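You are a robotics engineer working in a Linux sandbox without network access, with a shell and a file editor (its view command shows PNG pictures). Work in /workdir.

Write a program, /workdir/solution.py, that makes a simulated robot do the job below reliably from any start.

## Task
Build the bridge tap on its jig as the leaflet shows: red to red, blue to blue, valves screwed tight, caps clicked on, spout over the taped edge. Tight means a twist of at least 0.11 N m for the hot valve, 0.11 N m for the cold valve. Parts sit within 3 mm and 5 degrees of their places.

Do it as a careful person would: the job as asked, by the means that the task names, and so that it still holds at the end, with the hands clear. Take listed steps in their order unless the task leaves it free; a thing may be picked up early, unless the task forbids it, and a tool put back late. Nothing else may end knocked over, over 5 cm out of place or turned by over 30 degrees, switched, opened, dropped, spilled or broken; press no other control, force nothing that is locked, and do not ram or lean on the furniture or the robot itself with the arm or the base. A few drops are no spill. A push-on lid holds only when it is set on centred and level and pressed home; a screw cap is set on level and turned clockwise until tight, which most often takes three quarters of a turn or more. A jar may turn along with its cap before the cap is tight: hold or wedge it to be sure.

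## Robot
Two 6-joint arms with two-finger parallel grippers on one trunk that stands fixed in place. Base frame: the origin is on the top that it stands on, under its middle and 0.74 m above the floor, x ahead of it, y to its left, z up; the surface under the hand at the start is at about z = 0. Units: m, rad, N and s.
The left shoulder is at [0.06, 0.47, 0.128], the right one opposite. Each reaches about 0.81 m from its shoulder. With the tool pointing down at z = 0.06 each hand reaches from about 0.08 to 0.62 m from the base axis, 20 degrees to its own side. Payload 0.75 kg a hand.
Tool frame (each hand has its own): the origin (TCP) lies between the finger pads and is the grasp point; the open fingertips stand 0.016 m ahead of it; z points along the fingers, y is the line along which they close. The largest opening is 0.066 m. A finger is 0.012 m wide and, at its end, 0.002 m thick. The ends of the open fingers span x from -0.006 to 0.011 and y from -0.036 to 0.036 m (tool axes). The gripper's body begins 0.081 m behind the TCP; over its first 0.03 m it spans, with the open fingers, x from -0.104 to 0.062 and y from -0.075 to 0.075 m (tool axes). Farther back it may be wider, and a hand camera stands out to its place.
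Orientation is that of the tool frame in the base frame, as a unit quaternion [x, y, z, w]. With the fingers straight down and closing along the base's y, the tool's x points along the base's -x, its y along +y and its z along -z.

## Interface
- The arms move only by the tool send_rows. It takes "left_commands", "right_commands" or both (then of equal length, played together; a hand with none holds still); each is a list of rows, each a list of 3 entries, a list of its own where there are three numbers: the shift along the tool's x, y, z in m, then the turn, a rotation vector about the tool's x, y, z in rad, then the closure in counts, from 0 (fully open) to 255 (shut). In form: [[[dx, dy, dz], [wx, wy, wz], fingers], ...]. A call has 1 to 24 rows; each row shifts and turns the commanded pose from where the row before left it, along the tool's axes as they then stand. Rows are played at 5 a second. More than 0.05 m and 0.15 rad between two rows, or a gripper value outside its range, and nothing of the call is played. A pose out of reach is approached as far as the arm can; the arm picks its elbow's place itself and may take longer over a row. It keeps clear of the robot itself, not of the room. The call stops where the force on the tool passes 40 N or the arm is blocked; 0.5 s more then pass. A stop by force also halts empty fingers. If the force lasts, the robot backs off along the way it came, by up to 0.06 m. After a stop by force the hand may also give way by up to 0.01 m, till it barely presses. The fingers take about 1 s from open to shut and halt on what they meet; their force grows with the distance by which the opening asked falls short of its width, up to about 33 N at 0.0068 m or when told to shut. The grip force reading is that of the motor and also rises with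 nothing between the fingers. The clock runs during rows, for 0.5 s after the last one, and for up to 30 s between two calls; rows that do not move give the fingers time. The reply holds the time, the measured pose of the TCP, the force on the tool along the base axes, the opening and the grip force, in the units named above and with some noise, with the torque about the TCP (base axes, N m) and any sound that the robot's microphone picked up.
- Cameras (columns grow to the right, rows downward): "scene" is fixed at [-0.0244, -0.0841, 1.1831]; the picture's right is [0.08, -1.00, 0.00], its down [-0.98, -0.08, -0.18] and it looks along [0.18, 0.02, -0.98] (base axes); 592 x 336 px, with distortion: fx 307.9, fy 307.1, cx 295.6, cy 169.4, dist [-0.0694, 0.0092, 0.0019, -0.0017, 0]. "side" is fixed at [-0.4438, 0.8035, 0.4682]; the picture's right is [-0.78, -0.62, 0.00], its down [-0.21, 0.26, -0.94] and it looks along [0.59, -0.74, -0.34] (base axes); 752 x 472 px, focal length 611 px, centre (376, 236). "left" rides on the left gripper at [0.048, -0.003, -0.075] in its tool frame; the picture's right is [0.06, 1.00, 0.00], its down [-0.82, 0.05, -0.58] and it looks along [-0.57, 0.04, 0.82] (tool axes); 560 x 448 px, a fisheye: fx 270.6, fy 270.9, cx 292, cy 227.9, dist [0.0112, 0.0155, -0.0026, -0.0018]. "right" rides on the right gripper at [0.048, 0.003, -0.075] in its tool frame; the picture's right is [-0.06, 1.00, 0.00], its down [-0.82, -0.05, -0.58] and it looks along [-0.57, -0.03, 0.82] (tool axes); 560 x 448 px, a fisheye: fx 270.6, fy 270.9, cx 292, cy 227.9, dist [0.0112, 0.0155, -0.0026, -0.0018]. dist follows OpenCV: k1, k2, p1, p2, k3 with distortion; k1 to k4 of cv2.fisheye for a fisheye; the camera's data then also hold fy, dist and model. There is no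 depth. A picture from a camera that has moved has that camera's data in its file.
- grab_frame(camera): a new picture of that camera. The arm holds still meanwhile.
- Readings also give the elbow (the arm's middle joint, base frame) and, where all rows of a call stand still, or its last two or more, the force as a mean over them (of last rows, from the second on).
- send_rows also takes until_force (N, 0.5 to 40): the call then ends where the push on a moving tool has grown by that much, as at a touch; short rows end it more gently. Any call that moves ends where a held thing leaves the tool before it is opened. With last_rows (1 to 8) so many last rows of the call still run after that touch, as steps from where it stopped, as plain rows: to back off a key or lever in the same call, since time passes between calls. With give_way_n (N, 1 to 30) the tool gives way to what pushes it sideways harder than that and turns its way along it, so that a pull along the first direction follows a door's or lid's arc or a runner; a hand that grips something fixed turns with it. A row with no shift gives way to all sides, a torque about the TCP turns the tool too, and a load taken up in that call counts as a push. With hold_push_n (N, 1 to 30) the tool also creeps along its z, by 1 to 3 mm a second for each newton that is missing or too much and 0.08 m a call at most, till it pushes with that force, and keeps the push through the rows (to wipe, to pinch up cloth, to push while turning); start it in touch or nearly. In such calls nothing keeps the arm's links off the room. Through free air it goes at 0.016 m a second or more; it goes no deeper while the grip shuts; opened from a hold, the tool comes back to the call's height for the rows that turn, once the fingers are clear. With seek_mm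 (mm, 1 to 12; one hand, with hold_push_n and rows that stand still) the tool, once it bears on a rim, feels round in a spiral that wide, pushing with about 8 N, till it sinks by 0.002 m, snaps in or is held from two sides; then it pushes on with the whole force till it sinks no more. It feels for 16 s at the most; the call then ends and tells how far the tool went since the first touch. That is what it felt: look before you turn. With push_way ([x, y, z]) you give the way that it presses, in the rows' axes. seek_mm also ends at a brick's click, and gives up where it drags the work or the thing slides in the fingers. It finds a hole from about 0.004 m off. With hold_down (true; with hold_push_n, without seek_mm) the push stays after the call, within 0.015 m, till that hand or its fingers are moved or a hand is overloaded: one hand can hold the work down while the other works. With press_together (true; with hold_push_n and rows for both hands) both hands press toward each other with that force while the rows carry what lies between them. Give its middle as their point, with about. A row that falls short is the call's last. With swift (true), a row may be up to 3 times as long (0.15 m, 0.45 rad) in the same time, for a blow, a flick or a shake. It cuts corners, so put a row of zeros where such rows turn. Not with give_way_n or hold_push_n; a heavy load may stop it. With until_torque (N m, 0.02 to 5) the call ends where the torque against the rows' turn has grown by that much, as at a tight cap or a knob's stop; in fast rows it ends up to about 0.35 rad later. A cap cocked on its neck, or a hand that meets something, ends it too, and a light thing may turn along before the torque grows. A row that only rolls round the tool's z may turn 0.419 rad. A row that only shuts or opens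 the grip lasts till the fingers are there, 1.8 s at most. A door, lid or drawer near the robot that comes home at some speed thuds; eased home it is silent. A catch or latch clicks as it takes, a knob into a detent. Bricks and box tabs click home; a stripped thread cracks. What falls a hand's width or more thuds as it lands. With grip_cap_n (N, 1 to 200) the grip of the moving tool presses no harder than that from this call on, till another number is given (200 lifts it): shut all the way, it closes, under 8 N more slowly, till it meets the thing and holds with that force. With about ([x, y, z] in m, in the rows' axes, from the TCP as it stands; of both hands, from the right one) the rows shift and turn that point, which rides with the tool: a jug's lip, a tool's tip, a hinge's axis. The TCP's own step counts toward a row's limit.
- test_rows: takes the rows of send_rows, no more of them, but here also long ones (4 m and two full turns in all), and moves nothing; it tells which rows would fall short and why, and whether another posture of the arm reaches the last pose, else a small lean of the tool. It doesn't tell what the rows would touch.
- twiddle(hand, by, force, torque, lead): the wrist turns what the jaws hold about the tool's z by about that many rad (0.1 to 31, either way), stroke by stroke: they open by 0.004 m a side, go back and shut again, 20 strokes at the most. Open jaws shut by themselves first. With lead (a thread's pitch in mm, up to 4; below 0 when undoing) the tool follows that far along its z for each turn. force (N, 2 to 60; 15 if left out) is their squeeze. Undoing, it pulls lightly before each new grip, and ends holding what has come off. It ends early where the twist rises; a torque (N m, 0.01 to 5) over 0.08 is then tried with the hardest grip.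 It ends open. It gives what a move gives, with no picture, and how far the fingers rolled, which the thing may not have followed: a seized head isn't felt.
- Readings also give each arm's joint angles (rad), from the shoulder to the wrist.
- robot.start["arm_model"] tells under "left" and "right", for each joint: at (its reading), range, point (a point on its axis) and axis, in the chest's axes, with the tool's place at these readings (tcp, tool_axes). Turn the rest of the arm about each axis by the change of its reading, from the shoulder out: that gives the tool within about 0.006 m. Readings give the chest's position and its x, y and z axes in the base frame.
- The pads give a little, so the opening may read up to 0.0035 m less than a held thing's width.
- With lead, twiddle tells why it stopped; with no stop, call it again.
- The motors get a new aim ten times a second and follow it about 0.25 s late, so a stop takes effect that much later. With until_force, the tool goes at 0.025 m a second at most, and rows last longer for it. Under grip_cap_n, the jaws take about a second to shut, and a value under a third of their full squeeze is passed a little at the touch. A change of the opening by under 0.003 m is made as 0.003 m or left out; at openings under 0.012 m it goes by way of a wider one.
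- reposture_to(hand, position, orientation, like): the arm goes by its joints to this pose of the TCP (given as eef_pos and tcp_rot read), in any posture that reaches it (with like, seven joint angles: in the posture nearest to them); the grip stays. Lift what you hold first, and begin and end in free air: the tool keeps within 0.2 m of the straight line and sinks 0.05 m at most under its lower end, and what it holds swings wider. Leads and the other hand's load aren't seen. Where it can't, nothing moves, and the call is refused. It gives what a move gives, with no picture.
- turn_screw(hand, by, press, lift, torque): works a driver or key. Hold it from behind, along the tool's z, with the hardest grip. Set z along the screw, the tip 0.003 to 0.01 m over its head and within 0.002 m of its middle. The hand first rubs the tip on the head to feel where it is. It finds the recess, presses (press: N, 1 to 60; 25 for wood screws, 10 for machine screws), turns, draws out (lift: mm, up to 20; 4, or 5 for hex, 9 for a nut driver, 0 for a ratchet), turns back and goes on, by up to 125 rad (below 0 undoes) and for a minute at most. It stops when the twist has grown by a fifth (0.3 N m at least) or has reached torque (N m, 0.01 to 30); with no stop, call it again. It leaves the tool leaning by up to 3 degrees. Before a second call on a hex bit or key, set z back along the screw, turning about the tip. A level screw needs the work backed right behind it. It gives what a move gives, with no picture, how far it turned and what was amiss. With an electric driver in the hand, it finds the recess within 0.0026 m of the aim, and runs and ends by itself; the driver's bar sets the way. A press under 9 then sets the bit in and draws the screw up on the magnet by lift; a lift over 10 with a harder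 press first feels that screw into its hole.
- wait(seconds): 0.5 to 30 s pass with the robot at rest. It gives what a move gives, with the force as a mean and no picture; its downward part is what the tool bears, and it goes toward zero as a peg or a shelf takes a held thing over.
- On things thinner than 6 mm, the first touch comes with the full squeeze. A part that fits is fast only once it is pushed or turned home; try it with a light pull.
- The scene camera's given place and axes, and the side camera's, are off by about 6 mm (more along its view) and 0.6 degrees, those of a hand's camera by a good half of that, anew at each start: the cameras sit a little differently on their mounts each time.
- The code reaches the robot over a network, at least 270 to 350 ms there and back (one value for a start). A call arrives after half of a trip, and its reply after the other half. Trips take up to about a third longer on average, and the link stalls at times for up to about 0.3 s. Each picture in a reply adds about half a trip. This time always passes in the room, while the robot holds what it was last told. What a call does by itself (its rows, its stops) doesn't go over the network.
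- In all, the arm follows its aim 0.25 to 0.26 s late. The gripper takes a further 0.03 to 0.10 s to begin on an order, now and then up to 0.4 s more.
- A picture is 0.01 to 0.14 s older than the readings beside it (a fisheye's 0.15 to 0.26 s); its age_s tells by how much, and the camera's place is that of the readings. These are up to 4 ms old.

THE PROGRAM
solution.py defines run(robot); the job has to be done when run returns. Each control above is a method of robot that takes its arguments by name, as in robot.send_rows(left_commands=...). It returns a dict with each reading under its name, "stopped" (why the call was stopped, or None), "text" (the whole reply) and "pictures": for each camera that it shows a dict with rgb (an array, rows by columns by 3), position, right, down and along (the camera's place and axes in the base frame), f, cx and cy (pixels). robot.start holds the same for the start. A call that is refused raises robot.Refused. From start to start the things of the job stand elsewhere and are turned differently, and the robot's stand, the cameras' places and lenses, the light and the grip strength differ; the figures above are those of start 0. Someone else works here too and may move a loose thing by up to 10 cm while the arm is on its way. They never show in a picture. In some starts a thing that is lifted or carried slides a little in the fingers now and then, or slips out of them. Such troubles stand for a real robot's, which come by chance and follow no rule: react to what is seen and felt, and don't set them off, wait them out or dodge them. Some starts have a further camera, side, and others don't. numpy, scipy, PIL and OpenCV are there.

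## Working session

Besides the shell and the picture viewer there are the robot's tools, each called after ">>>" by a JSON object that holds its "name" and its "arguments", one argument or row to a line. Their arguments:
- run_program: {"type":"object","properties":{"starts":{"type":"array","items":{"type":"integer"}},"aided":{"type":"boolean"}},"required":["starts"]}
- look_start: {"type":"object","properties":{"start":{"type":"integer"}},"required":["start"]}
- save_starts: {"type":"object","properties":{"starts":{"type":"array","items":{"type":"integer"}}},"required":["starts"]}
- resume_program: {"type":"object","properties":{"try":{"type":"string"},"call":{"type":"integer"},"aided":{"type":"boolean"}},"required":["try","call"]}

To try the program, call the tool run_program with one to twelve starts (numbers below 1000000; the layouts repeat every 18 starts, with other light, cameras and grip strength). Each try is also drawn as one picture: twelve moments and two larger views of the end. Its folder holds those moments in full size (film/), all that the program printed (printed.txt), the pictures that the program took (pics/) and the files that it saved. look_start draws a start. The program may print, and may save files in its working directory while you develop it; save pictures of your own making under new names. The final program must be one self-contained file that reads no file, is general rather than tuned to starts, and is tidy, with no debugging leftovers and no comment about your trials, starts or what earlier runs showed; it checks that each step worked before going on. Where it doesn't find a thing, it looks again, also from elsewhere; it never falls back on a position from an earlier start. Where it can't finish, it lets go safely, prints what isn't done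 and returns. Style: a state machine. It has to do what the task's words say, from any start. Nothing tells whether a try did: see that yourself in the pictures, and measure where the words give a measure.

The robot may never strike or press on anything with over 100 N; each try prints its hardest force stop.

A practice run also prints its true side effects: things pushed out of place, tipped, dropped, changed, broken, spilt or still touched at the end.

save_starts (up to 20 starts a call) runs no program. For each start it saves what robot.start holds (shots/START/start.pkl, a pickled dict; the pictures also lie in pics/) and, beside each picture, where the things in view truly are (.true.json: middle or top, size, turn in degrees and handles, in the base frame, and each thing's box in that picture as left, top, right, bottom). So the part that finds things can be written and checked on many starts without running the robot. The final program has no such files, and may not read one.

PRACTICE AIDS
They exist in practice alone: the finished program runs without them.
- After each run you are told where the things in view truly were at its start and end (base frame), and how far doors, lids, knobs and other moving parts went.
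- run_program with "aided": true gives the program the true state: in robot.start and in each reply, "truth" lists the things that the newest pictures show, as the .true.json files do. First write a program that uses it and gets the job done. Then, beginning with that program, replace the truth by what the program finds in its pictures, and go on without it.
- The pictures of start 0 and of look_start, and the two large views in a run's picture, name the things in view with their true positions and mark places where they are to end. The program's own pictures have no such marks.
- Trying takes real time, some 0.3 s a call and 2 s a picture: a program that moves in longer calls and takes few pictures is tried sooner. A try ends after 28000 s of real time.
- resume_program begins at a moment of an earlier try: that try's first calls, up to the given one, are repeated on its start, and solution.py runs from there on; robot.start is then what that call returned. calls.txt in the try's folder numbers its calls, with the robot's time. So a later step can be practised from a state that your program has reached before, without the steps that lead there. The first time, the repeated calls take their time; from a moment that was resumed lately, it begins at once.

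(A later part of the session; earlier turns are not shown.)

```bash
cd /workdir && ls src dev runs && wc -l src/*.py solution.py && cat dev/mk.sh && cat dev/aided.py dev/devlog.py dev/truthy.py
```

```text
dev:
aided.py
base0.py
calib.pkl
devlog.py
exp1.py
exp2.py
exp3.py
exp4.py
exp5.py
exp_common.py
fake.py
l.txt
lib.py
mk.sh
mkexp.py
r.txt
t1.py
t10.py
t11.py
t12.py
t13.py
t14.py
t15.py
t2.py
t3.py
t4.py
t5.py
t6.py
t7.py
t8.py
t9.py
t_cal.py
t_cal2.py
t_cal3.py
t_fing.py
t_fing2.py
t_fric.py
t_jig.py
truthy.py
util.py

runs:
002_start0
003_start0
004_start1
004_start2
004_start4
005_start12
005_start16
005_start2
005_start5
006_start11
006_start13
007_start11
008_start0
008_start12
008_start13
008_start17
008_start3
008_start6
009_start0
009_start1
009_start2
009_start4
010_start0
011_start0
011_start1
011_start2

src:
a_geometry.py
b_shapes.py
c_parts.py
d_vision.py
e_arm.py
f_hand.py
g_calibration.py
h_sight.py
i_grasp.py
k_job.py
    94 src/a_geometry.py
   146 src/b_shapes.py
   135 src/c_parts.py
   176 src/d_vision.py
   114 src/e_arm.py
   260 src/f_hand.py
    71 src/g_calibration.py
    57 src/h_sight.py
   135 src/i_grasp.py
   344 src/k_job.py
  1666 solution.py
  3198 total
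#!/bin/bash
cd /workdir; cat src/[a-z]_*.py dev/devlog.py dev/truthy.py dev/$1 > solution.py; python3 -m py_compile solution.py
class DevJob(Job):
    def find_furniture(self, view):
        true_room(self.room, self.robot.start['truth'] + self.robot.truth); self.parts = true_parts(self.robot.truth)
        for p in self.parts: self.place(p, p.pose)
    def survey(self):
        for h in self.hands: self.park(h)
        say('jig', self.jig[:3, 3] * 1e3, *[h.errors * 1e3 for h in self.hands])
        for h in self.hands:
            self.use(h); side = np.sign(h.linkage.shoulder[1])
            for x, y, z, yaw, tilt, roll in SURVEY_VIEWS:
                try: h.travel(tool_pose((x, side * y, z), side * yaw * DEG, tilt * DEG, side * roll * DEG)); h.look()
                except Trouble as t: say('  no view', x, y, t)
        return self.choose
    def search(self):
        self.hand.look()
        for h in self.hands: self.park(h)
        self.robot.grab_frame(camera='scene')
        T = [t for t in self.robot.truth if KINDS.get(t['name']) is self.part.kind]
        say('  SEARCH', [(t['name'], t['centre'], t['foot_top_z'], t['yaw'], t['tilt']) for t in T])
        others = [p for p in self.parts if p is not self.part and p.kind is self.part.kind and p.colour == self.part.colour]
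        c = [p for p in true_parts(T) if p.colour == self.part.colour and all(length(p.pose[:2, 3] - o.pose[:2, 3]) > 0.02 for o in others)]
        if not c: raise Trouble('lost')
        self.place(self.part, c[0].pose); return self.plan
    def enter(self):
        r = super().enter(); say('  entered', r.__name__, 'depth %.1f' % ((self.step.entry - self.height()) * 1e3)); return r
    def let_go(self):
        if self.move.final: say('  foot-seat', twist_of(inverse(self.seat) @ self.hand.pose @ self.held)[:3] * 1e3, 'lean %.1f' % (angle_between((self.hand.pose @ self.held)[:3, 2], UP) / DEG))
        super().let_go()
    def tighten(self):
        n = len(LOG); r = super().tighten(); say('  TIGHTEN', r, [e['r'][self.hand.side + '_wrist_torque'][2] for e in LOG[n:]], self.hand.opening); return r
    def count(self, trouble):
        say('  TROUBLE', trouble); return super().count(trouble)
    def check(self):
        r = super().check(); s = self.part.pose
        c = min(self.robot.truth, key=lambda t: (KINDS.get(t['name']) is not self.part.kind, length(np.array(t['centre'][:2]) - s[:2, 3])))
        say('  TRUTH', c['name'], np.array(c['centre']) * 1e3, c['foot_top_z'], 'yaw', c['yaw'], 'tilt', c['tilt'], 'seen', self.offset * U6)
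        return r
SURVEY_VIEWS = [(0.15, 0.12, 0.26, -75, 25, 0), (0.3, 0.3, 0.28, -30, 25, 0), (0.42, 0.42, 0.28, 0, 30, 0), (0.42, 0.2, 0.28, -35, 30, 0)]
def run(robot):
    job = resume(robot) if SNAP else DevJob(Spy(robot)); spy_states(job, [s for s in STATES if hasattr(job, s)])
    try: job.run(getattr(job, SNAP[0])) if SNAP else job.run()
    except Exception as e: say(traceback.format_exc()[-700:]); print('ENDED', job.robot.tag, repr(e))
    dump(jig=job.jig)


import pickle, time, traceback
np.set_printoptions(precision=1, suppress=True, linewidth=200)
LOG = []
U6 = np.array([1e3] * 3 + [1 / DEG] * 3)
class Spy:
    def __init__(self, robot):
        self._r = robot; self.start = robot.start; self.Refused = robot.Refused; self.truth = robot.start.get('truth'); self.n = 0; self.t = 0; self.tag = ''
    def __getattr__(self, name):
        def f(**kw):
            r = getattr(self._r, name)(**kw); self.n += 1; self.t = r.get('time', self.t)
            if r.get('truth'): self.truth = r['truth']
            if name == 'grab_frame':
                p = dict(r['pictures'][kw['camera']]); p['png'] = cv2.imencode('.png', p.pop('rgb'))[1].tobytes()
                LOG.append(dict(n=self.n, kind='pic', cam=kw['camera'], pic=p, truth=r.get('truth'), tag=self.tag, fits=[]))
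            else:
                LOG.append(dict(n=self.n, kind=name, kw=kw, tag=self.tag, truth=[{k: t.get(k) for k in ('name', 'centre', 'yaw', 'tilt', 'foot_top_z')} for t in r.get('truth') or []], r={k: v for k, v in r.items() if k not in ('pictures', 'truth')}))
                h = kw.get('hand') or ('left' if 'left_commands' in kw else 'right')
                extra = [l for l in r['text'].split('\n') if not l.startswith(('time', 'left_', 'right_', 'chest')) and 'joints allow' not in l]
                opts = {k: (np.round(v, 2).tolist() if k != 'hand' else v) for k, v in kw.items() if not k.endswith('commands') and k != 'push_way'}
                if extra or r['stopped'] or 'hold_push_n' in kw: say(f'  #{self.n} {opts} {extra} F={r[h + "_contact_force"]} w={r[h + "_grip_width"]} z={r[h + "_eef_pos"][2]}'.replace('; the commanded pose is now the measured one', ''))
            return r
        return f
LINES = []
def say(*a): LINES.append(' '.join(map(str, a)))
_look = Hand.look
def _spy_look(self):
    v = _look(self); LOG[-1].update(pose=v.pose.copy(), joints=v.joints, opening=v.opening, mount=self.mount, errors=self.errors.copy()); v.entry = LOG[-1]; return v
Hand.look = _spy_look
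_search = search_shape
def search_shape(view, shape, guess, doubt, radius, starts=None, screens=()):
    f = _search(view, shape, guess, doubt, radius, starts, screens)
    name = next((k.name for k in PINCHES if k.shape is shape), 'assembly')
    d = (view.pose @ f.pose)[:3, 3] - (view.pose @ guess)[:3, 3]
    if hasattr(view, 'entry'): view.entry['fits'].append(dict(name=name, pose=f.pose, guess=guess, score=f.score, doubt=doubt))
    say(f'  #{LOG[-1]["n"]} fit {name} {f.score:.2f} n={f.count} sur={f.surprise:.1f} d={d * 1e3} r={turn_vector((view.pose @ f.pose @ inverse(view.pose @ guess))[:3, :3]) / DEG}')
    return f
_settle = Hand.settle
def _spy_settle(self, goal, point, tolerance, tries=4):
    n = len(LOG); r0 = apply(self.pose, point) - apply(goal, point); r = _settle(self, goal, point, tolerance, tries)
    say(f'  settle {len(LOG) - n}x', r0 * 1e3, -r * 1e3, turn_vector(self.pose[:3, :3] @ goal[:3, :3].T) / DEG); return r
Hand.settle = _spy_settle
def spy_states(job, names):
    for name in names:
        def wrap_state(f=getattr(job, name), name=name):
            def g():
                job.robot.tag = name + ':' + (job.step.name if job.step else ''); n = len(LINES); say(f'[{job.robot.n} t={job.robot.t:.0f}] {job.robot.tag}')
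                SNAPS[job.robot.n] = (name, snapshot(job)); r = f()
                if name == 'plan': m = job.move; say(f'  {m.hand.side} tilt {angle_between(m.grip[:3, 2], -UP) / DEG:.0f}{"f" if m.grip[2, 0] > 0.01 else ""} price {m.price:.1f} final {m.final} w {m.pinch.width * 1e3:.0f}+{(m.opening - m.pinch.width) * 1e3:.0f}')
                if name == 'grasp': say(f'  width {job.hand.opening * 1e3:.1f} F {job.hand.read("contact_force")}')
                if len(LINES) == n + 1: LINES.pop()
                return r
            g.__name__ = name; return g
        setattr(job, name, wrap_state())
def dump(**extra):
    pickle.dump(dict(log=LOG, snaps=SNAPS, **extra), open('log.pkl', 'wb')); open('trace.txt', 'w').write('\n'.join(LINES) + '\n')
STATES = 'prepare calibrate survey choose plan approach grasp set_down bring align enter withdraw insert screw click check recover search inspect finish'.split()
import io, base64
SNAPS = {}; SNAP = None
class _P(pickle.Pickler):
    def persistent_id(self, o):
        if isinstance(o, Kind): return ('kind', o.name)
        if isinstance(o, Spy): return ('robot', '')
        if isinstance(o, Pinch): return next(('pinch', k.name, v.index(o)) for k, v in PINCHES.items() if o in v)
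        if isinstance(o, type) and globals().get(o.__name__) is o and o.__module__ == Kind.__module__: return ('class', o.__name__)
def snapshot(job):
    d = {k: v for k, v in job.__dict__.items() if not callable(v)}; b = io.BytesIO(); _P(b).dump(d); return b.getvalue()
def unsnap(data, spy):
    class U(pickle.Unpickler):
        def persistent_load(self, p): return next(k if p[0] == 'kind' else PINCHES[k][p[2]] for k in PINCHES if k.name == p[1]) if p[0] in ('kind', 'pinch') else spy if p[0] == 'robot' else globals()[p[1]]
    return U(io.BytesIO(data)).load()
def resume(robot):
    spy = Spy(robot); spy.n = SNAP[2]; job = DevJob.__new__(DevJob); job.__dict__.update(unsnap(base64.b64decode(SNAP[1]), spy)); return job
KINDS = {'tap body': BODY, 'base flange': FLANGE, 'valve shroud': SHROUD, 'cross handle': HANDLE, 'bearing ring': RING, 'swan-neck spout': SPOUT, 'hot valve': VALVE, 'cold valve': VALVE, 'red index cap': CAP, 'blue index cap': CAP}
def true_parts(T):
    out = []
    for t in T:
        k = KINDS.get(t['name']); F = shift(*t['centre'][:2]) @ about_z(t['yaw'] * DEG)
        if k is None: continue
        colour = 'red' if t['name'][:3] in ('hot', 'red') else 'blue' if t['name'][:4] in ('cold', 'blue') else None
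        if k is BODY: F = F @ about_z(np.pi / 2)
        if k is VALVE: F = F @ shift(-0.031, 0, 0.0095) @ about_y(np.pi / 2)
        if k is SPOUT: F = F @ shift(0, 0.058, 0.0205) @ about_z(-np.pi / 2) @ about_y(3 * DEG)
        out.append(Part(k, F, colour))
    return out
def true_room(room, T):
    for t in T:
        F = shift(*t['centre'][:2]) @ about_z(t['yaw'] * DEG)
        if t['name'] == 'leaflet': room.put('leaflet', LEAFLET_PIECES, F @ about_z(np.pi / 2) @ shift(-0.097))
        if t['name'] == 'parts board': room.put('parts board', PARTS_BOARD_PIECES, F)
```

```bash
cd /workdir && cat src/k_job.py
```

```text
# ---------------------------------------------------------------- the job, as a state machine

JIG_VIEWS = [(-0.03, 0.12, 0.26, -60, 10, 0), (0.02, 0.17, 0.25, -60, 10, -65), (-0.08, 0.06, 0.25, -60, 15, -100),
             (-0.05, 0.0, 0.2, -20, 35, 0), (0.03, 0.03, 0.2, -70, 40, -10), (0.0, 0.07, 0.2, -100, 30, 20),
             (0.02, 0.12, 0.25, -70, 0, 50), (-0.1, 0.15, 0.25, -50, -5, 0)]
HOVER = 0.025
THREAD = 6 * np.pi
STROKE = 5 * np.pi / 3
TIGHT = 0.26
WRENCH_OPENING = 0.036
ROUGH, LEVEL, FINE = (1.0, 3.0, 2.0, 3.0), (1.0, 0.8, 2.0, 3.0), (0.4, 2.0, 1.0, 1.5)
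PROBES = [(0, 0), (0, 0), (1, 0), (-1, 0), (0, 1), (0, -1)]


class Job:
    """Each state is a method that does one thing, checks it and gives the next state."""

    def __init__(self, robot):
        self.robot, self.room = robot, Room()
        self.room.put("table", TABLE_PIECES)
        self.room.put("fixtures", FIXED_PIECES)
        self.hands = [Hand(robot, side, self.room) for side in ("left", "right")]
        for hand in self.hands:
            self.room.put(hand, FOOT_PIECES, frame(hand.linkage.shoulder))
        self.steps, self.parts = leaflet_steps(), []
        self.jig = self.step = self.move = self.held = self.hand = None

    def run(self, state=None):
        state = state or self.prepare
        while state:
            try:
                state = state()
            except Trouble as trouble:
                state = self.recover if self.count(trouble) else None

    def count(self, trouble):
        print(f"{self.step.name}: {trouble}")
        self.step.troubles += 1
        return self.step.troubles < 5

    # ---- helpers

    @property
    def part(self):
        return self.step.part

    def place(self, part, pose):
        part.pose = pose
        self.room.put(part, part.kind.pieces, pose)

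    def park(self, hand):
        goal = tool_pose((0.28, np.sign(hand.linkage.shoulder[1]) * 0.52, 0.3), 0)
        if length(hand.pose[:3, 3] - goal[:3, 3]) > 0.03:
            hand.travel(goal, rest=0)

    def use(self, hand):
        for other in self.hands:
            if other is not hand:
                self.park(other)
        self.hand = hand
        return hand

    def seated(self):
        return [step.part for step in self.steps if step.done]

    def hosts(self):
        seat = self.jig @ self.step.seat
        return ["jig"] + [part for part in self.seated() if part.kind is BODY or length(part.pose[:2, 3] - seat[:2, 3]) < 0.02]

    def assembly(self):
        shape = JIG
        for part in self.seated():
            shape = shape.joined(part.kind.shape, inverse(self.jig) @ part.pose)
        return shape

    # ---- states

    def prepare(self):
        for hand in self.hands:
            self.park(hand)
        view = View(self.robot.grab_frame(camera="scene")["pictures"]["scene"])
        self.find_furniture(view)
        hits = [hit for yaw in np.arange(-12, 13, 3) * DEG
                for hit in slide_shape(view, JIG, inverse(view.pose) @ shift(0.31, 0.02) @ about_z(yaw), 55)]
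        start = max(hits, key=lambda hit: hit[0])[1]
        pose = view.pose @ fit_shape(view, JIG, start, spread([30, 30, 10], [1, 1, 5])).pose
        self.jig = shift(*pose[:2, 3]) @ about_z(heading(pose))
        self.room.put("jig", JIG_PIECES, self.jig)
        return self.calibrate

    def calibrate(self):
        calibration = Calibration(self.hands, self.jig)
        for hand in self.hands:
            self.use(hand)
            side = np.sign(hand.linkage.shoulder[1])
            for x, y, z, yaw, tilt, roll in JIG_VIEWS:
                try:
                    hand.travel(tool_pose(apply(calibration.jig, (x, side * y, z)), side * yaw * DEG, tilt * DEG, side * roll * DEG))
                except Trouble:
                    continue
                view = hand.look()
                if len(calibration.mounts[hand]) < 2:
                    calibration.add_fingers(hand, view)
                calibration.add_jig(hand, view, JIG)
        self.jig = calibration.jig
        self.room.put("jig", JIG_PIECES, self.jig)
        return self.survey

    def choose(self):
        self.step = step = next((step for step in self.steps if not step.done), None)
        if step is None:
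            return self.finish
        fitting = [part for part in self.parts if (part.kind, part.colour) == (step.kind, step.colour) and part not in self.seated()]
        step.part = max(fitting, key=lambda part: part.pose[1, 3])
        return self.plan

    def plan(self):
        self.move = plan_move(self.hands, self.part, self.jig @ self.step.seat, self.step.entry, self.hosts())
        return self.approach

    def approach(self):
        hand, part = self.use(self.move.hand), self.part
        hand.set_opening(self.move.opening)
        hand.travel(part.pose @ self.move.grip @ shift(z=-STAND_OFF))
        pose, fit = sight_resting(hand.look(), part)
        if fit.score < 0.5:
            raise Trouble(f"the {part.kind.name} is not where it was")
        self.place(part, pose)
        return self.grasp

    def grasp(self):
        hand, part = self.hand, self.part
        goal = part.pose @ self.move.grip
        hand.glide(goal @ shift(z=-0.018), 0.012)
        hand.settle(goal @ shift(z=-0.018), PINCH, ROUGH, 2)
        hand.glide(shift(z=0.001) @ goal, 0.007)
        hand.settle(goal, PINCH, LEVEL, 3)
        self.held = inverse(hand.pose) @ part.pose
        self.held[1, 3] -= apply(self.held, UP * self.move.pinch.height)[1]
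        hand.set_opening(0)
        self.check_grip()
        self.room.drop(part)
        self.hold(self.held)
        hand.glide(shift(z=0.042) @ hand.pose, 0.012, rest=0)
        self.check_grip()
        return self.bring if self.move.final else self.set_down

    def gripping(self):
        return self.hand.closure == 255 and -5 * MM < self.hand.opening - self.move.pinch.width < 3.5 * MM

    def check_grip(self):
        if not self.gripping():
            raise Trouble("the part is not between the fingers")

    def hold(self, held):
        balls = self.part.kind.balls
        self.held, self.hand.load = held, [np.column_stack([apply(held, balls[:, :3]), balls[:, 3]])]

    def look_at_held(self):
        view = self.hand.look()
        held, fit = sight_held(view, self.hand, self.part, self.held)
        if fit.score < 0.4:
            raise Trouble("the part has shifted in the fingers")
        self.hold(held)
        return view

    def goal_tool(self, goal):
        """The tool's pose that has the held part at a goal, turned as planned as far as the part's symmetry allows."""
        planned = self.move.goal_grip @ self.held
        spin, period = self.spin_of(planned), self.part.kind.symmetry
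        return goal @ about_z(np.round(spin / period) * period if period else spin) @ inverse(self.held)

    def set_down(self):
        hand = self.hand
        hand.travel(shift(z=0.03) @ self.goal_tool(self.move.goal))
        self.look_at_held()
        goal = self.goal_tool(self.move.goal)
        hand.glide(shift(z=0.008) @ goal, 0.01)
        hand.settle(goal, PINCH, (4.0, 0.8, 2.0, 5.0), 3)
        self.let_go()
        self.place(self.part, self.move.goal @ about_z(self.spin_of(inverse(self.move.goal) @ self.part.pose)))
        return self.plan

    @staticmethod
    def spin_of(pose):
        return float(np.arctan2(pose[1, 0] - pose[0, 1], pose[0, 0] + pose[1, 1]))

    def let_go(self):
        hand, part = self.hand, self.part
        self.place(part, hand.pose @ self.held)
        hand.load = []
        hand.set_opening(self.move.goal_opening)
        hand.glide(hand.pose @ shift(z=-STAND_OFF), 0.012)

    def bring(self):
        hand, step = self.hand, self.step
        hand.travel(shift(z=step.entry + HOVER) @ self.goal_tool(self.jig @ step.seat))
        self.probes = list(PROBES)
        return self.align

    def align(self):
        hand, step, part = self.hand, self.step, self.part
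        self.check_grip()
        view = self.look_at_held()
        screens = [(part.kind.shape, inverse(hand.mount) @ self.held)]
        jig, fit = sight_assembly(view, self.assembly(), self.jig, self.jig @ step.seat, screens)
        self.seat = jig @ step.seat
        x, y = self.probes.pop(0)
        ahead = unit((hand.pose[:3, 0] + hand.pose[:3, 2]) * [1, 1, 0])
        self.aim = frame(MM * (x * ahead + y * np.cross(UP, ahead))) @ self.goal_tool(self.seat)
        hand.glide(shift(z=step.entry + 0.007) @ self.aim, 0.008)
        hand.settle(shift(z=step.entry + 0.004) @ self.aim, self.held[:3, 3], FINE, 6)
        return self.enter

    def height(self):
        """How far the held part's foot is above its seat."""
        return (self.hand.pose @ self.held)[2, 3] - self.seat[2, 3]

    def enter(self):
        hand, step = self.hand, self.step
        for depth in (0.007, 0.006):
            hand.settle(shift(z=step.entry - depth) @ self.aim, self.held[:3, 3], FINE, 1)
            if self.height() < step.entry - 0.0035:
                return self.insert
        if step.kind is not CAP:
            hand.press(8, seek_mm=3)
            if self.height() < step.entry - 0.0035:
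                return self.insert
        return self.withdraw

    def withdraw(self):
        self.check_grip()
        self.hand.glide(shift(z=self.step.entry + HOVER - self.height()) @ self.hand.pose, 0.008)
        if not self.probes:
            raise Trouble("the part does not go on")
        return self.align

    def insert(self):
        hand, step = self.hand, self.step
        while self.height() > step.rest + 0.006:
            before = self.height()
            hand.glide(shift(z=max(before - 0.016, step.rest + 0.001)) @ self.aim, 0.006)
            if self.height() > before - 0.003:
                break
        hand.sounds = hand.sounds[-4:]
        for force in (10, 18, 27) if step.kind is CAP else (5, 12):
            if step.kind is CAP and self.clicked():
                break
            hand.press(force)
            if step.kind is not CAP and self.height() < step.rest + 0.002:
                break
        self.look_at_held()
        if self.height() > step.rest + 0.0035 and not self.clicked():
            return self.withdraw
        self.let_go()
        return self.screw if step.kind is VALVE else self.check

    def clicked(self):
        return any("snap" in sound or "click" in sound for sound in self.hand.sounds)

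    def screw(self):
        seat = self.jig @ self.step.seat
        place = apply(seat, (0, 0, 0.035))
        hand, goal, way_out = plan_descent(self.hands, place, WRENCH_OPENING)
        self.use(hand).set_opening(WRENCH_OPENING)
        hand.travel(way_out @ goal)
        view = hand.look()
        jig, fit = sight_assembly(view, self.assembly(), self.jig, seat, [(VALVE.shape, inverse(view.pose) @ self.part.pose)])
        goal = frame(apply(jig @ inverse(self.jig), place) - place) @ goal
        hand.glide(shift(z=0.006) @ goal, 0.012)

        def rolled():
            return self.spin_of(inverse(goal) @ hand.pose)

        turned, start = 0.0, -STROKE / 2
        for _ in range(9):
            hand.roll(start - rolled(), 0.41)
            hand.settle(goal @ about_z(rolled()), (0, 0, 0.012), (0.7, 0.8, 1.0, 20), 3)
            hand.set_opening(0)
            if not 0.016 < hand.opening < 0.024:
                raise Trouble("the fingers do not find the valve's flats")
            on_flats, before = hand.opening < 0.0195, rolled()
            quick = float(np.clip(THREAD - 2.5 - turned, 0, STROKE / 2 - before))
            stop = hand.roll(quick, 0.41, until_torque=0.08) or hand.roll(STROKE / 2 - before - quick, 0.08, until_torque=0.08)
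            turned += rolled() - before
            tight = bool(stop) and on_flats and self.tighten()
            flats = rolled()
            hand.set_opening(WRENCH_OPENING)
            if tight:
                break
            start = -STROKE / 2 + (flats + (not on_flats) * np.pi / 6 + STROKE / 2 + 0.15) % (np.pi / 3) - 0.15
        else:
            raise Trouble("the valve does not come tight")
        self.place(self.part, seat @ about_z(heading(hand.pose) + np.pi / 2 - heading(seat)))
        hand.roll(-rolled(), 0.41)
        hand.glide(shift(z=0.006) @ goal, 0.012, rest=0)
        hand.glide(way_out @ goal, 0.012)
        return self.check

    def tighten(self):
        """Turns on by small steps; tells whether the twist has risen to well over what counts as tight."""
        hand, twists = self.hand, [0.0]
        for count in range(12):
            hand.roll(0.035, 0.035)
            twists.append(hand.read("wrist_torque")[2])
            if min(twists[-2:]) > TIGHT - 0.04 and max(twists) > TIGHT or twists[-1] > TIGHT + 0.08:
                return True
            if count > 3 and max(twists[-2:]) < 0.1:
                break
        return False

    def check(self):
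        hand, step = self.hand, self.step
        view = hand.look()
        seat = self.jig @ step.seat
        seat = seat if step.kind.symmetry else seat @ about_z(heading(self.part.pose) - heading(seat))
        assembly = self.assembly()
        jig, fit = sight_assembly(view, assembly, self.jig, seat, [(step.kind.shape, inverse(view.pose) @ seat)])
        pose, fit = sight_seated(view, step.kind, jig @ inverse(self.jig) @ seat, np.arange(0, step.entry + 0.004, 0.007),
                                 [(assembly, fit.pose)])
        self.offset = twist_of(inverse(jig @ inverse(self.jig) @ seat) @ pose)
        self.place(self.part, seat @ about_z(self.offset[5] * bool(step.kind.symmetry)))
        self.step.done = True
        return self.choose

    def recover(self):
        hand = self.hand
        if self.gripping():
            hand.glide(shift(z=0.02) @ hand.pose, 0.012)
            return self.bring if self.move.final else self.set_down
        hand.load = []
        hand.set_opening(self.move.opening)
        hand.glide(hand.pose @ shift(z=-STAND_OFF), 0.012)
        return self.search

    def finish(self):
        for hand in self.hands:
            self.park(hand)


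def run(robot):
    Job(robot).run()
```

```bash
cd /workdir && cat src/a_geometry.py src/b_shapes.py src/c_parts.py
```

```text
import cv2
import numpy as np
from scipy.spatial import ConvexHull
from scipy.spatial.transform import Rotation

MM = 0.001
DEG = np.pi / 180
UP = np.array([0.0, 0.0, 1.0])


# ---------------------------------------------------------------- rigid motions

def turn(vector):
    return cv2.Rodrigues(np.asarray(vector, float))[0]


def turn_vector(rotation):
    return Rotation.from_matrix(rotation).as_rotvec()


def frame(place=(0, 0, 0), rotation=None):
    pose = np.eye(4)
    pose[:3, 3] = place
    if rotation is not None:
        pose[:3, :3] = rotation
    return pose


def shift(x=0.0, y=0.0, z=0.0):
    return frame((x, y, z))


def about_x(angle):
    return frame(rotation=turn((angle, 0, 0)))


def about_y(angle):
    return frame(rotation=turn((0, angle, 0)))


def about_z(angle):
    return frame(rotation=turn((0, 0, angle)))


def inverse(pose):
    return frame(-pose[:3, :3].T @ pose[:3, 3], pose[:3, :3].T)


def apply(pose, points):
    return np.asarray(points, float) @ pose[:3, :3].T + pose[:3, 3]


def nudge(twist):
    """The pose of a twist: three shifts, then a rotation vector."""
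    return frame(twist[:3], turn(twist[3:]))


def twist_of(pose):
    return np.concatenate([pose[:3, 3], turn_vector(pose[:3, :3])])


def carry(pose):
    """The matrix that rewrites a twist from a pose's own frame into its parent's."""
    rotation = pose[:3, :3]
    matrix = np.zeros((6, 6))
    matrix[:3, :3] = matrix[3:, 3:] = rotation
    matrix[:3, 3:] = np.cross(pose[:3, 3], rotation.T).T
    return matrix


def spread(shifts, turns):
    """A covariance from standard deviations in mm and degrees."""
    return np.diag(np.concatenate([np.ones(3) * shifts * MM, np.ones(3) * turns * DEG]) ** 2)


def unit(vector):
    vector = np.asarray(vector, float)
    return vector / np.maximum(np.linalg.norm(vector, axis=-1, keepdims=True), 1e-12)


def length(vector):
    return float(np.linalg.norm(vector))


def wrap(angle, period=2 * np.pi):
    return (angle + period / 2) % period - period / 2


def angle_between(a, b):
    return float(np.arccos(np.clip(unit(a) @ unit(b), -1, 1)))


def heading(pose):
    return float(np.arctan2(pose[1, 0], pose[0, 0]))


# ---------------------------------------------------------------- solids and their visible edges

GAP = 0.15 * MM


class Lathe:
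    """A solid of revolution. Its outline runs from the foot outward and up, as (radius, height, edge weight) in mm."""

    def __init__(self, outline, pose=None, pitch=2.0, side=1.0):
        outline = np.array(outline, float)
        self.pose = np.eye(4) if pose is None else pose
        self.side = side
        radius, height = outline[:, 0] * MM, outline[:, 1] * MM
        self.r, self.z, self.dr, self.dz = radius[:-1], height[:-1], np.diff(radius), np.diff(height)
        self.normal = unit(np.stack([self.dz, -self.dr], 1))
        padded = np.vstack([self.normal[:1], self.normal, self.normal[-1:]])
        corner = unit(padded[:-1] + padded[1:])
        rims = []
        for i in np.nonzero(outline[:, 2])[0]:
            count = max(12, 4 * int(1.5 * outline[i, 0] / pitch + 0.37))
            angle = (np.arange(count) + 0.5) * 2 * np.pi / count
            out = np.stack([np.cos(angle), np.sin(angle), 0 * angle], 1)
            rims.append(np.column_stack([out * radius[i] + UP * height[i], np.cross(UP, out),
                                         out * corner[i, 0] + UP * corner[i, 1], np.full(count, outline[i, 2])]))
        self.rims = np.vstack(rims) if rims else np.zeros((0, 10))
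        counts = (np.hypot(self.dr, self.dz) / (pitch * MM) + 0.37).astype(int) * (self.dz > 1e-9)
        self.band = np.repeat(np.arange(len(counts)), counts)
        self.along = np.concatenate([(np.arange(n) + 0.5) / max(n, 1) for n in counts])

    def edges(self, eye):
        """Rows of point, tangent, outward direction and weight: the rims, and the flanks as seen from the eye."""
        i = self.band
        r, z = self.r[i] + self.along * self.dr[i], self.z[i] + self.along * self.dz[i]
        nr, nz = self.normal[i].T
        cosine = (r - nz / nr * (eye[2] - z)) / max(np.hypot(eye[0], eye[1]), 1e-9)
        rows = [self.rims]
        for sign in (1, -1):
            angle = np.arctan2(eye[1], eye[0]) + sign * np.arccos(np.clip(cosine, -1, 1))
            c, s = np.cos(angle), np.sin(angle)
            rows.append(np.column_stack([r * c, r * s, z, -nz * c, -nz * s, nr, nr * c, nr * s, nz,
                                         self.side * (np.abs(cosine) < 0.95)]))
        return np.vstack(rows)

    def hides(self, points, eye):
        d = eye - points
        flat = np.abs(self.dz) < 1e-9
        dd, pd = (d[:, :2] ** 2).sum(1)[:, None], (points[:, :2] * d[:, :2]).sum(1)[:, None]
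        pp = (points[:, :2] ** 2).sum(1)[:, None]
        pz, dz = points[:, 2:], np.where(np.abs(d[:, 2:]) < 1e-9, 1e-9, d[:, 2:])
        t = (self.z[flat] - pz) / dz
        share = (np.sqrt(np.maximum(pp + 2 * pd * t + dd * t * t, 0)) - self.r[flat]) / self.dr[flat]
        hit = ((t > 0) & (t < 1) & (share >= 0) & (share <= 1)).any(1)
        slope = self.dr[~flat] / self.dz[~flat]
        r0, r1 = self.r[~flat] + slope * (pz - self.z[~flat]), slope * dz
        a, b, c = dd - r1 * r1 + 1e-15, pd - r0 * r1, pp - r0 * r0
        square = b * b - a * c
        for sign in (1, -1):
            t = (-b + sign * np.sqrt(np.maximum(square, 0))) / a
            share = (pz + t * dz - self.z[~flat]) / self.dz[~flat]
            hit |= ((square > 0) & (t > 0) & (t < 1) & (share >= 0) & (share <= 1)).any(1)
        return hit


class Block:
    """The convex hull of some corners (mm), with those of its edges that show, as (corner, corner, weight)."""

    def __init__(self, corners, lines, pose=None, pitch=2.0):
        self.pose = np.eye(4) if pose is None else pose
        self.corners = np.array(corners, float) * MM
        planes = ConvexHull(self.corners).equations
        planes = planes[np.unique(planes.round(6), axis=0, return_index=True)[1]]
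        self.normals, self.limits = planes[:, :3], -planes[:, 3]
        rows = []
        for i, j, weight in lines:
            start, end = self.corners[i], self.corners[j]
            depth = self.limits - self.normals @ (start + end) / 2
            way = unit(self.normals[depth < depth.min() + 1e-5].sum(0))
            count = int(length(end - start) / (pitch * MM) + 0.37) if weight else 0
            rows += [[*(start + (end - start) * (k + 0.5) / count), *unit(end - start), *way, weight] for k in range(count)]
        self.rows = np.array(rows).reshape(-1, 10)

    def edges(self, eye):
        return self.rows.copy()

    def hides(self, points, eye):
        rate = (eye - points) @ self.normals.T + 1e-15
        t = (self.limits - points @ self.normals.T) / rate
        return np.where(rate < 0, t, 0).max(1).clip(0) < np.where(rate > 0, t, 1).min(1).clip(None, 1) - 1e-9


def prism(corners, low, high, pose=None, pitch=2.0, weights=(1, 1, 1), top=None):
    """A polygon drawn from one height to another; the weights are those of its foot, side and top edges."""
    n = len(corners)
    lines = [line for i in range(n) for line in ((i, (i + 1) % n, weights[0]), (i, n + i, weights[1]),
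                                                 (n + i, n + (i + 1) % n, weights[2]))]
    return Block([(*c, low) for c in corners] + [(*c, high) for c in top or corners], lines, pose, pitch)


def rectangle(x, y, wide, deep):
    return [(x - wide / 2, y - deep / 2), (x + wide / 2, y - deep / 2), (x + wide / 2, y + deep / 2),
            (x - wide / 2, y + deep / 2)]


class Shape:
    """Solids that move as one."""

    def __init__(self, solids):
        self.solids = [(solid, solid.pose, inverse(solid.pose)) for solid in solids]

    def joined(self, other, pose):
        both = Shape([])
        both.solids = self.solids + [(solid, pose @ place, back @ inverse(pose)) for solid, place, back in other.solids]
        return both

    def edges(self, eye):
        parts = []
        for solid, place, back in self.solids:
            rows = solid.edges(apply(back, eye))
            rows[:, :9] = (rows[:, :9].reshape(-1, 3) @ place[:3, :3].T).reshape(-1, 9)
            rows[:, :3] += place[:3, 3]
            parts.append(rows)
        return np.vstack(parts)

    def hides(self, points, eye):
        hidden = np.zeros(len(points), bool)
        for solid, _, back in self.solids:
            hidden[~hidden] = solid.hides(apply(back, points[~hidden]), apply(back, eye))
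        return hidden

    def visible_edges(self, eye):
        rows = self.edges(eye)
        rows = rows[rows[:, 9] > 0]
        return rows[~self.hides(rows[:, :3] + GAP * rows[:, 6:9], eye)]


def box(x, y, z, pose=np.eye(4)):
    """An obstacle that spans these ranges (mm) in a frame."""
    low, high = np.array([x, y, z], float).T * MM
    return pose @ frame((low + high) / 2), (high - low) / 2, False


def post(radius, low, high, pose=np.eye(4)):
    """A round obstacle (mm) about a frame's z."""
    return pose @ shift(z=(low + high) / 2 * MM), np.array([radius, radius, (high - low) / 2]) * MM, True


# ---------------------------------------------------------------- the things of the job (mm)

PEG_Y = 0.09
BOARD_TOP = 0.03
PEG_TOP = 0.08


def jig_shape():
    solids = [prism(rectangle(0, 0, 120, 300), 1.7, 30, pitch=6, weights=(0.3, 0.2, 0.5), top=rectangle(-0.4, 0, 119, 298.7))]
    for sign in (1, -1):
        solids.append(prism(rectangle(-45.9, sign * 90, 20, 44.1), 30, 30.1, pitch=3, weights=(0, 0, 1.5)))
        solids.append(Lathe([(7.3, 30, 0), (7.15, 30, 1), (7.15, 77.5, 0.5), (5.25, 80, 0.5), (0, 80, 0)],
                            shift(y=sign * PEG_Y), pitch=3))
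    return Shape(solids)


def finger_shape(opening):
    """Both fingers, in the tool's frame."""
    corners = [(8.15, 0, 16), (-1.8, 0, 15.8), (-22.9, 5.4, -48), (19.5, 4.6, -38.4),
               (8.15, 1.85, 16), (-1.8, 1.85, 15.8), (-22.9, 22, -48), (19.5, 23.6, -38.4)]
    return Shape([Block([(x, sign * (y + opening / MM / 2), z) for x, y, z in corners],
                        [(0, 1, 2), (1, 2, 1), (4, 7, 1), (0, 4, 1)], pitch=1.5) for sign in (1, -1)])


JIG = jig_shape()

JIG_PIECES = [box((-60, 60), (-150, 150), (0, 30)), box((-80, 80), (-10, 10), (0, 7)),
              post(7, 30, 80, shift(y=PEG_Y)), post(7, 30, 80, shift(y=-PEG_Y))]
TABLE_PIECES = [box((-1000, 1000), (-1000, 1000), (-500, 0))]
FIXED_PIECES = [box((735, 900), (-1000, 1000), (0, 1000)),
                post(52, 0, 45), post(30, 0, 110), box((-18, 18), (-18, 18), (0, 700), shift(z=0.08) @ about_y(-0.29))]
FOOT_PIECES = [post(102, -130, -50), box((-60, 60), (-60, 60), (-130, 45)), box((-190, 0), (-105, 105), (-130, -50))]

PARTS_BOARD = Shape([prism(rectangle(0, 0, 190, 140), 1, 22, pitch=6, weights=(0.4, 0.2, 0.6))]
                    + [Lathe([(7.71, 22, 0), (7.7, 22.05, 3), (0, 22.05, 0)], shift(x, -0.01)) for x in (-0.01, -0.065)])
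PARTS_BOARD_PIECES = [box((-95, 95), (-70, 70), (0, 22)), post(7, 0, 50, shift(0.055, 0.04))]
SPOUT_ON_BOARD = shift(0.055, 0.04, 0.0225) @ about_z(-90 * DEG) @ about_y(3 * DEG)
LEAFLET_LEAN = about_y(36.3 * DEG)
LEAFLET = Shape([prism(rectangle(1, 0, 2, 420), 0, 329, LEAFLET_LEAN, pitch=10)])
LEAFLET_PIECES = [box((-4, 60), (-215, 215), (0, 335), LEAFLET_LEAN)]


class Kind:
    """A kind of part. Its frame has its origin under the middle of its foot and z along the way that it goes on.

    Its symmetry is the least turn about z that leaves it the same, in degrees; 0 for a round part."""

    def __init__(self, name, solids, pieces, symmetry=0):
        self.name, self.shape, self.pieces, self.symmetry = name, Shape(solids), pieces, symmetry * DEG
        self.balls = np.vstack([rim_balls(piece) for piece in pieces])
        self.height = self.balls[:, 2].max()
        self.radius = np.hypot(self.balls[:, 0], self.balls[:, 1]).max()
        self.middle = UP * self.height / 2


def rim_balls(piece):
    """Points along the rims of a round obstacle, as balls of no size."""
    pose, (radius, _, half), _ = piece
    angles = np.arange(0, 360, 45 if radius > 0.012 else 90) * DEG
    points = [(radius * np.cos(a), radius * np.sin(a), z) for z in np.linspace(-half, half, 2 + int(half / 0.02)) for a in angles]
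    return np.column_stack([apply(pose, points), np.zeros(len(points))])


def tube(radius, low, high, pose, **options):
    return Lathe([(0, low, 0), (radius, low, 0), (radius, high, 0), (0, high, 0)], pose, **options)


ARMS = [shift(z=0.008) @ about_z(k * 90 * DEG) @ about_y(90 * DEG) for k in range(4)]
PILLARS = [shift(y=PEG_Y), shift(y=-PEG_Y)]
BRIDGE = [shift(z=0.06) @ about_x(sign * 90 * DEG) for sign in (1, -1)]
BEND = [shift(0.0555, 0, 0.127) @ about_y((k + 0.5) * 18 * DEG) @ shift(-0.0553) for k in range(10)]
OUTLET = shift(0.111, 0, 0.127)
HEXAGON = [(11 * np.cos(a), 11 * np.sin(a)) for a in (np.arange(6) + 0.5) * 60 * DEG]

FLANGE = Kind("base flange", [
    Lathe([(7.7, 0, 0), (25, 0, 0.6), (25, 8.7, 0.3), (23.3, 9.8, 0), (19.3, 11.4, 0), (16.45, 11.5, 0.3), (16.45, 16, 1),
           (7.7, 16, 2), (7.7, 0.01, 0)])],
    [post(25, 0, 10), post(16.5, 10, 16)])
BODY = Kind("tap body", [
    *[Lathe([(0, 0, 0), (16, 0, 0.6), (16, 4, 0), (14.45, 12, 0), (14.45, 42, 0), (16, 48, 0), (16, 76, 1.5), (16, 88, 1.5),
             (16, 95, 0.6), (8.65, 95, 1.5), (8.65, 75, 0), (0, 75, 0)], pose, pitch=3, side=0.6) for pose in PILLARS],
    *[tube(9, 12, 76, pose, pitch=4, side=0.6) for pose in BRIDGE],
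    Lathe([(0, 48, 0), (15.45, 48, 0.5), (15.45, 85, 0.5), (7.8, 85, 1), (7.8, 103, 1), (7.8, 113, 1), (7.8, 120.5, 0),
           (6.3, 122, 1), (0, 122, 0)])],
    [*[post(16, 0, 95, pose) for pose in PILLARS], post(9, -74, 74, BRIDGE[0]), post(15.5, 48, 85), post(8, 85, 122)], 360)
VALVE = Kind("valve", [
    Lathe([(0, 0, 0), (6, 0, 0.5), (7, 1.1, 0.3), (7, 16, 0), (0, 16, 0)]), prism(HEXAGON, 16, 28, weights=(1, 0.6, 1)),
    Lathe([(0, 28, 0), (8.6, 28, 1), (8.6, 33.6, 1), (3.9, 33.6, 0.5), (3.9, 61.4, 0), (3.3, 62, 1), (0, 62, 0)])],
    [post(7.5, 0, 16), post(9.5, 16, 34), post(4, 34, 62)])
SHROUD = Kind("valve shroud", [
    Lathe([(4.35, 0, 0), (16, 0, 0.8), (16, 15.1, 0), (14.3, 19.8, 0), (10.8, 22.8, 0), (4.35, 23, 3), (4.35, 0.01, 0)])],
    [post(16, 0, 23)])
HANDLE = Kind("cross handle", [
    Lathe([(4.2, 0, 0), (10.4, 0, 0.5), (10.4, 14.3, 0), (9.45, 16, 1), (4.2, 16, 2.5), (4.2, 0.01, 0)], side=0.5),
    *[Lathe([(0, 8, 0), (3.45, 8, 0), (3.45, 18.6, 0), (5.5, 22.6, 0), (5.5, 26.1, 0), (2.8, 29, 0.3), (0, 29, 0)], pose, 1.5)
      for pose in ARMS]],
    [post(10.5, 0, 16), *[post(4.5, 16, 29, pose) for pose in ARMS]], 90)
CAP = Kind("index cap", [Lathe([(0, 0, 0), (9.35, 0, 1), (9.35, 10.4, 0.5), (6.3, 13.2, 0), (0, 14, 0)], pitch=1.5)],
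           [post(9.5, 0, 14)])
RING = Kind("bearing ring", [Lathe([(8.85, 0, 0), (15.55, 0, 0.4), (15.55, 9, 1), (8.85, 9, 1), (8.85, 0.01, 0)], side=0.4)],
            [post(15.5, 0, 9)])
SPOUT = Kind("spout", [
    Lathe([(0, 0, 0), (14.55, 0, 0.7), (14.55, 36, 0.4), (10.5, 43.5, 0.3), (10.5, 127, 0), (0, 127, 0)], pitch=3),
    *[tube(10.5, -8.8, 8.8, pose, pitch=4) for pose in BEND],
    Lathe([(0, -28.5, 0), (11.8, -28.5, 0.7), (11.8, -14.6, 0.5), (10.5, -14.6, 0), (10.5, 0, 0), (0, 0, 0)], OUTLET, 3)],
    [post(14.5, 0, 40), post(10.5, 40, 127), *[post(11, -10, 10, pose) for pose in BEND], post(12, -29, 0, OUTLET)],
    360)


class Step:
    """One line of the leaflet: a part and its seat in the jig's frame.

    The part meets what takes it at the entry height above its seat, and slides down to the rest height (mm)."""

    def __init__(self, kind, end, height, entry, rest=0, marked=False, yaw=0):
        self.kind, self.colour = kind, end if marked else None
        self.name = f"{kind.name} ({end})" if end else kind.name
        self.seat = shift(0, {"red": PEG_Y, "blue": -PEG_Y, None: 0}[end], height * MM) @ about_z(yaw * DEG)
        self.entry, self.rest = entry * MM, rest * MM
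        self.part, self.done, self.troubles = None, False, 0


def leaflet_steps():
    ends = ("red", "blue")
    return [*[Step(FLANGE, end, 30, 50) for end in ends], Step(BODY, None, 46, 34),
            *[Step(VALVE, end, 125, 16, 6, marked=True) for end in ends], *[Step(SHROUD, end, 141, 46) for end in ends],
            *[Step(HANDLE, end, 164, 23) for end in ends], *[Step(CAP, end, 180, 7, 2, marked=True) for end in ends],
            Step(RING, None, 131, 37), Step(SPOUT, None, 140, 28, yaw=180)]


class Part:
    def __init__(self, kind, pose, colour=None):
        self.kind, self.pose, self.colour = kind, pose, colour
```

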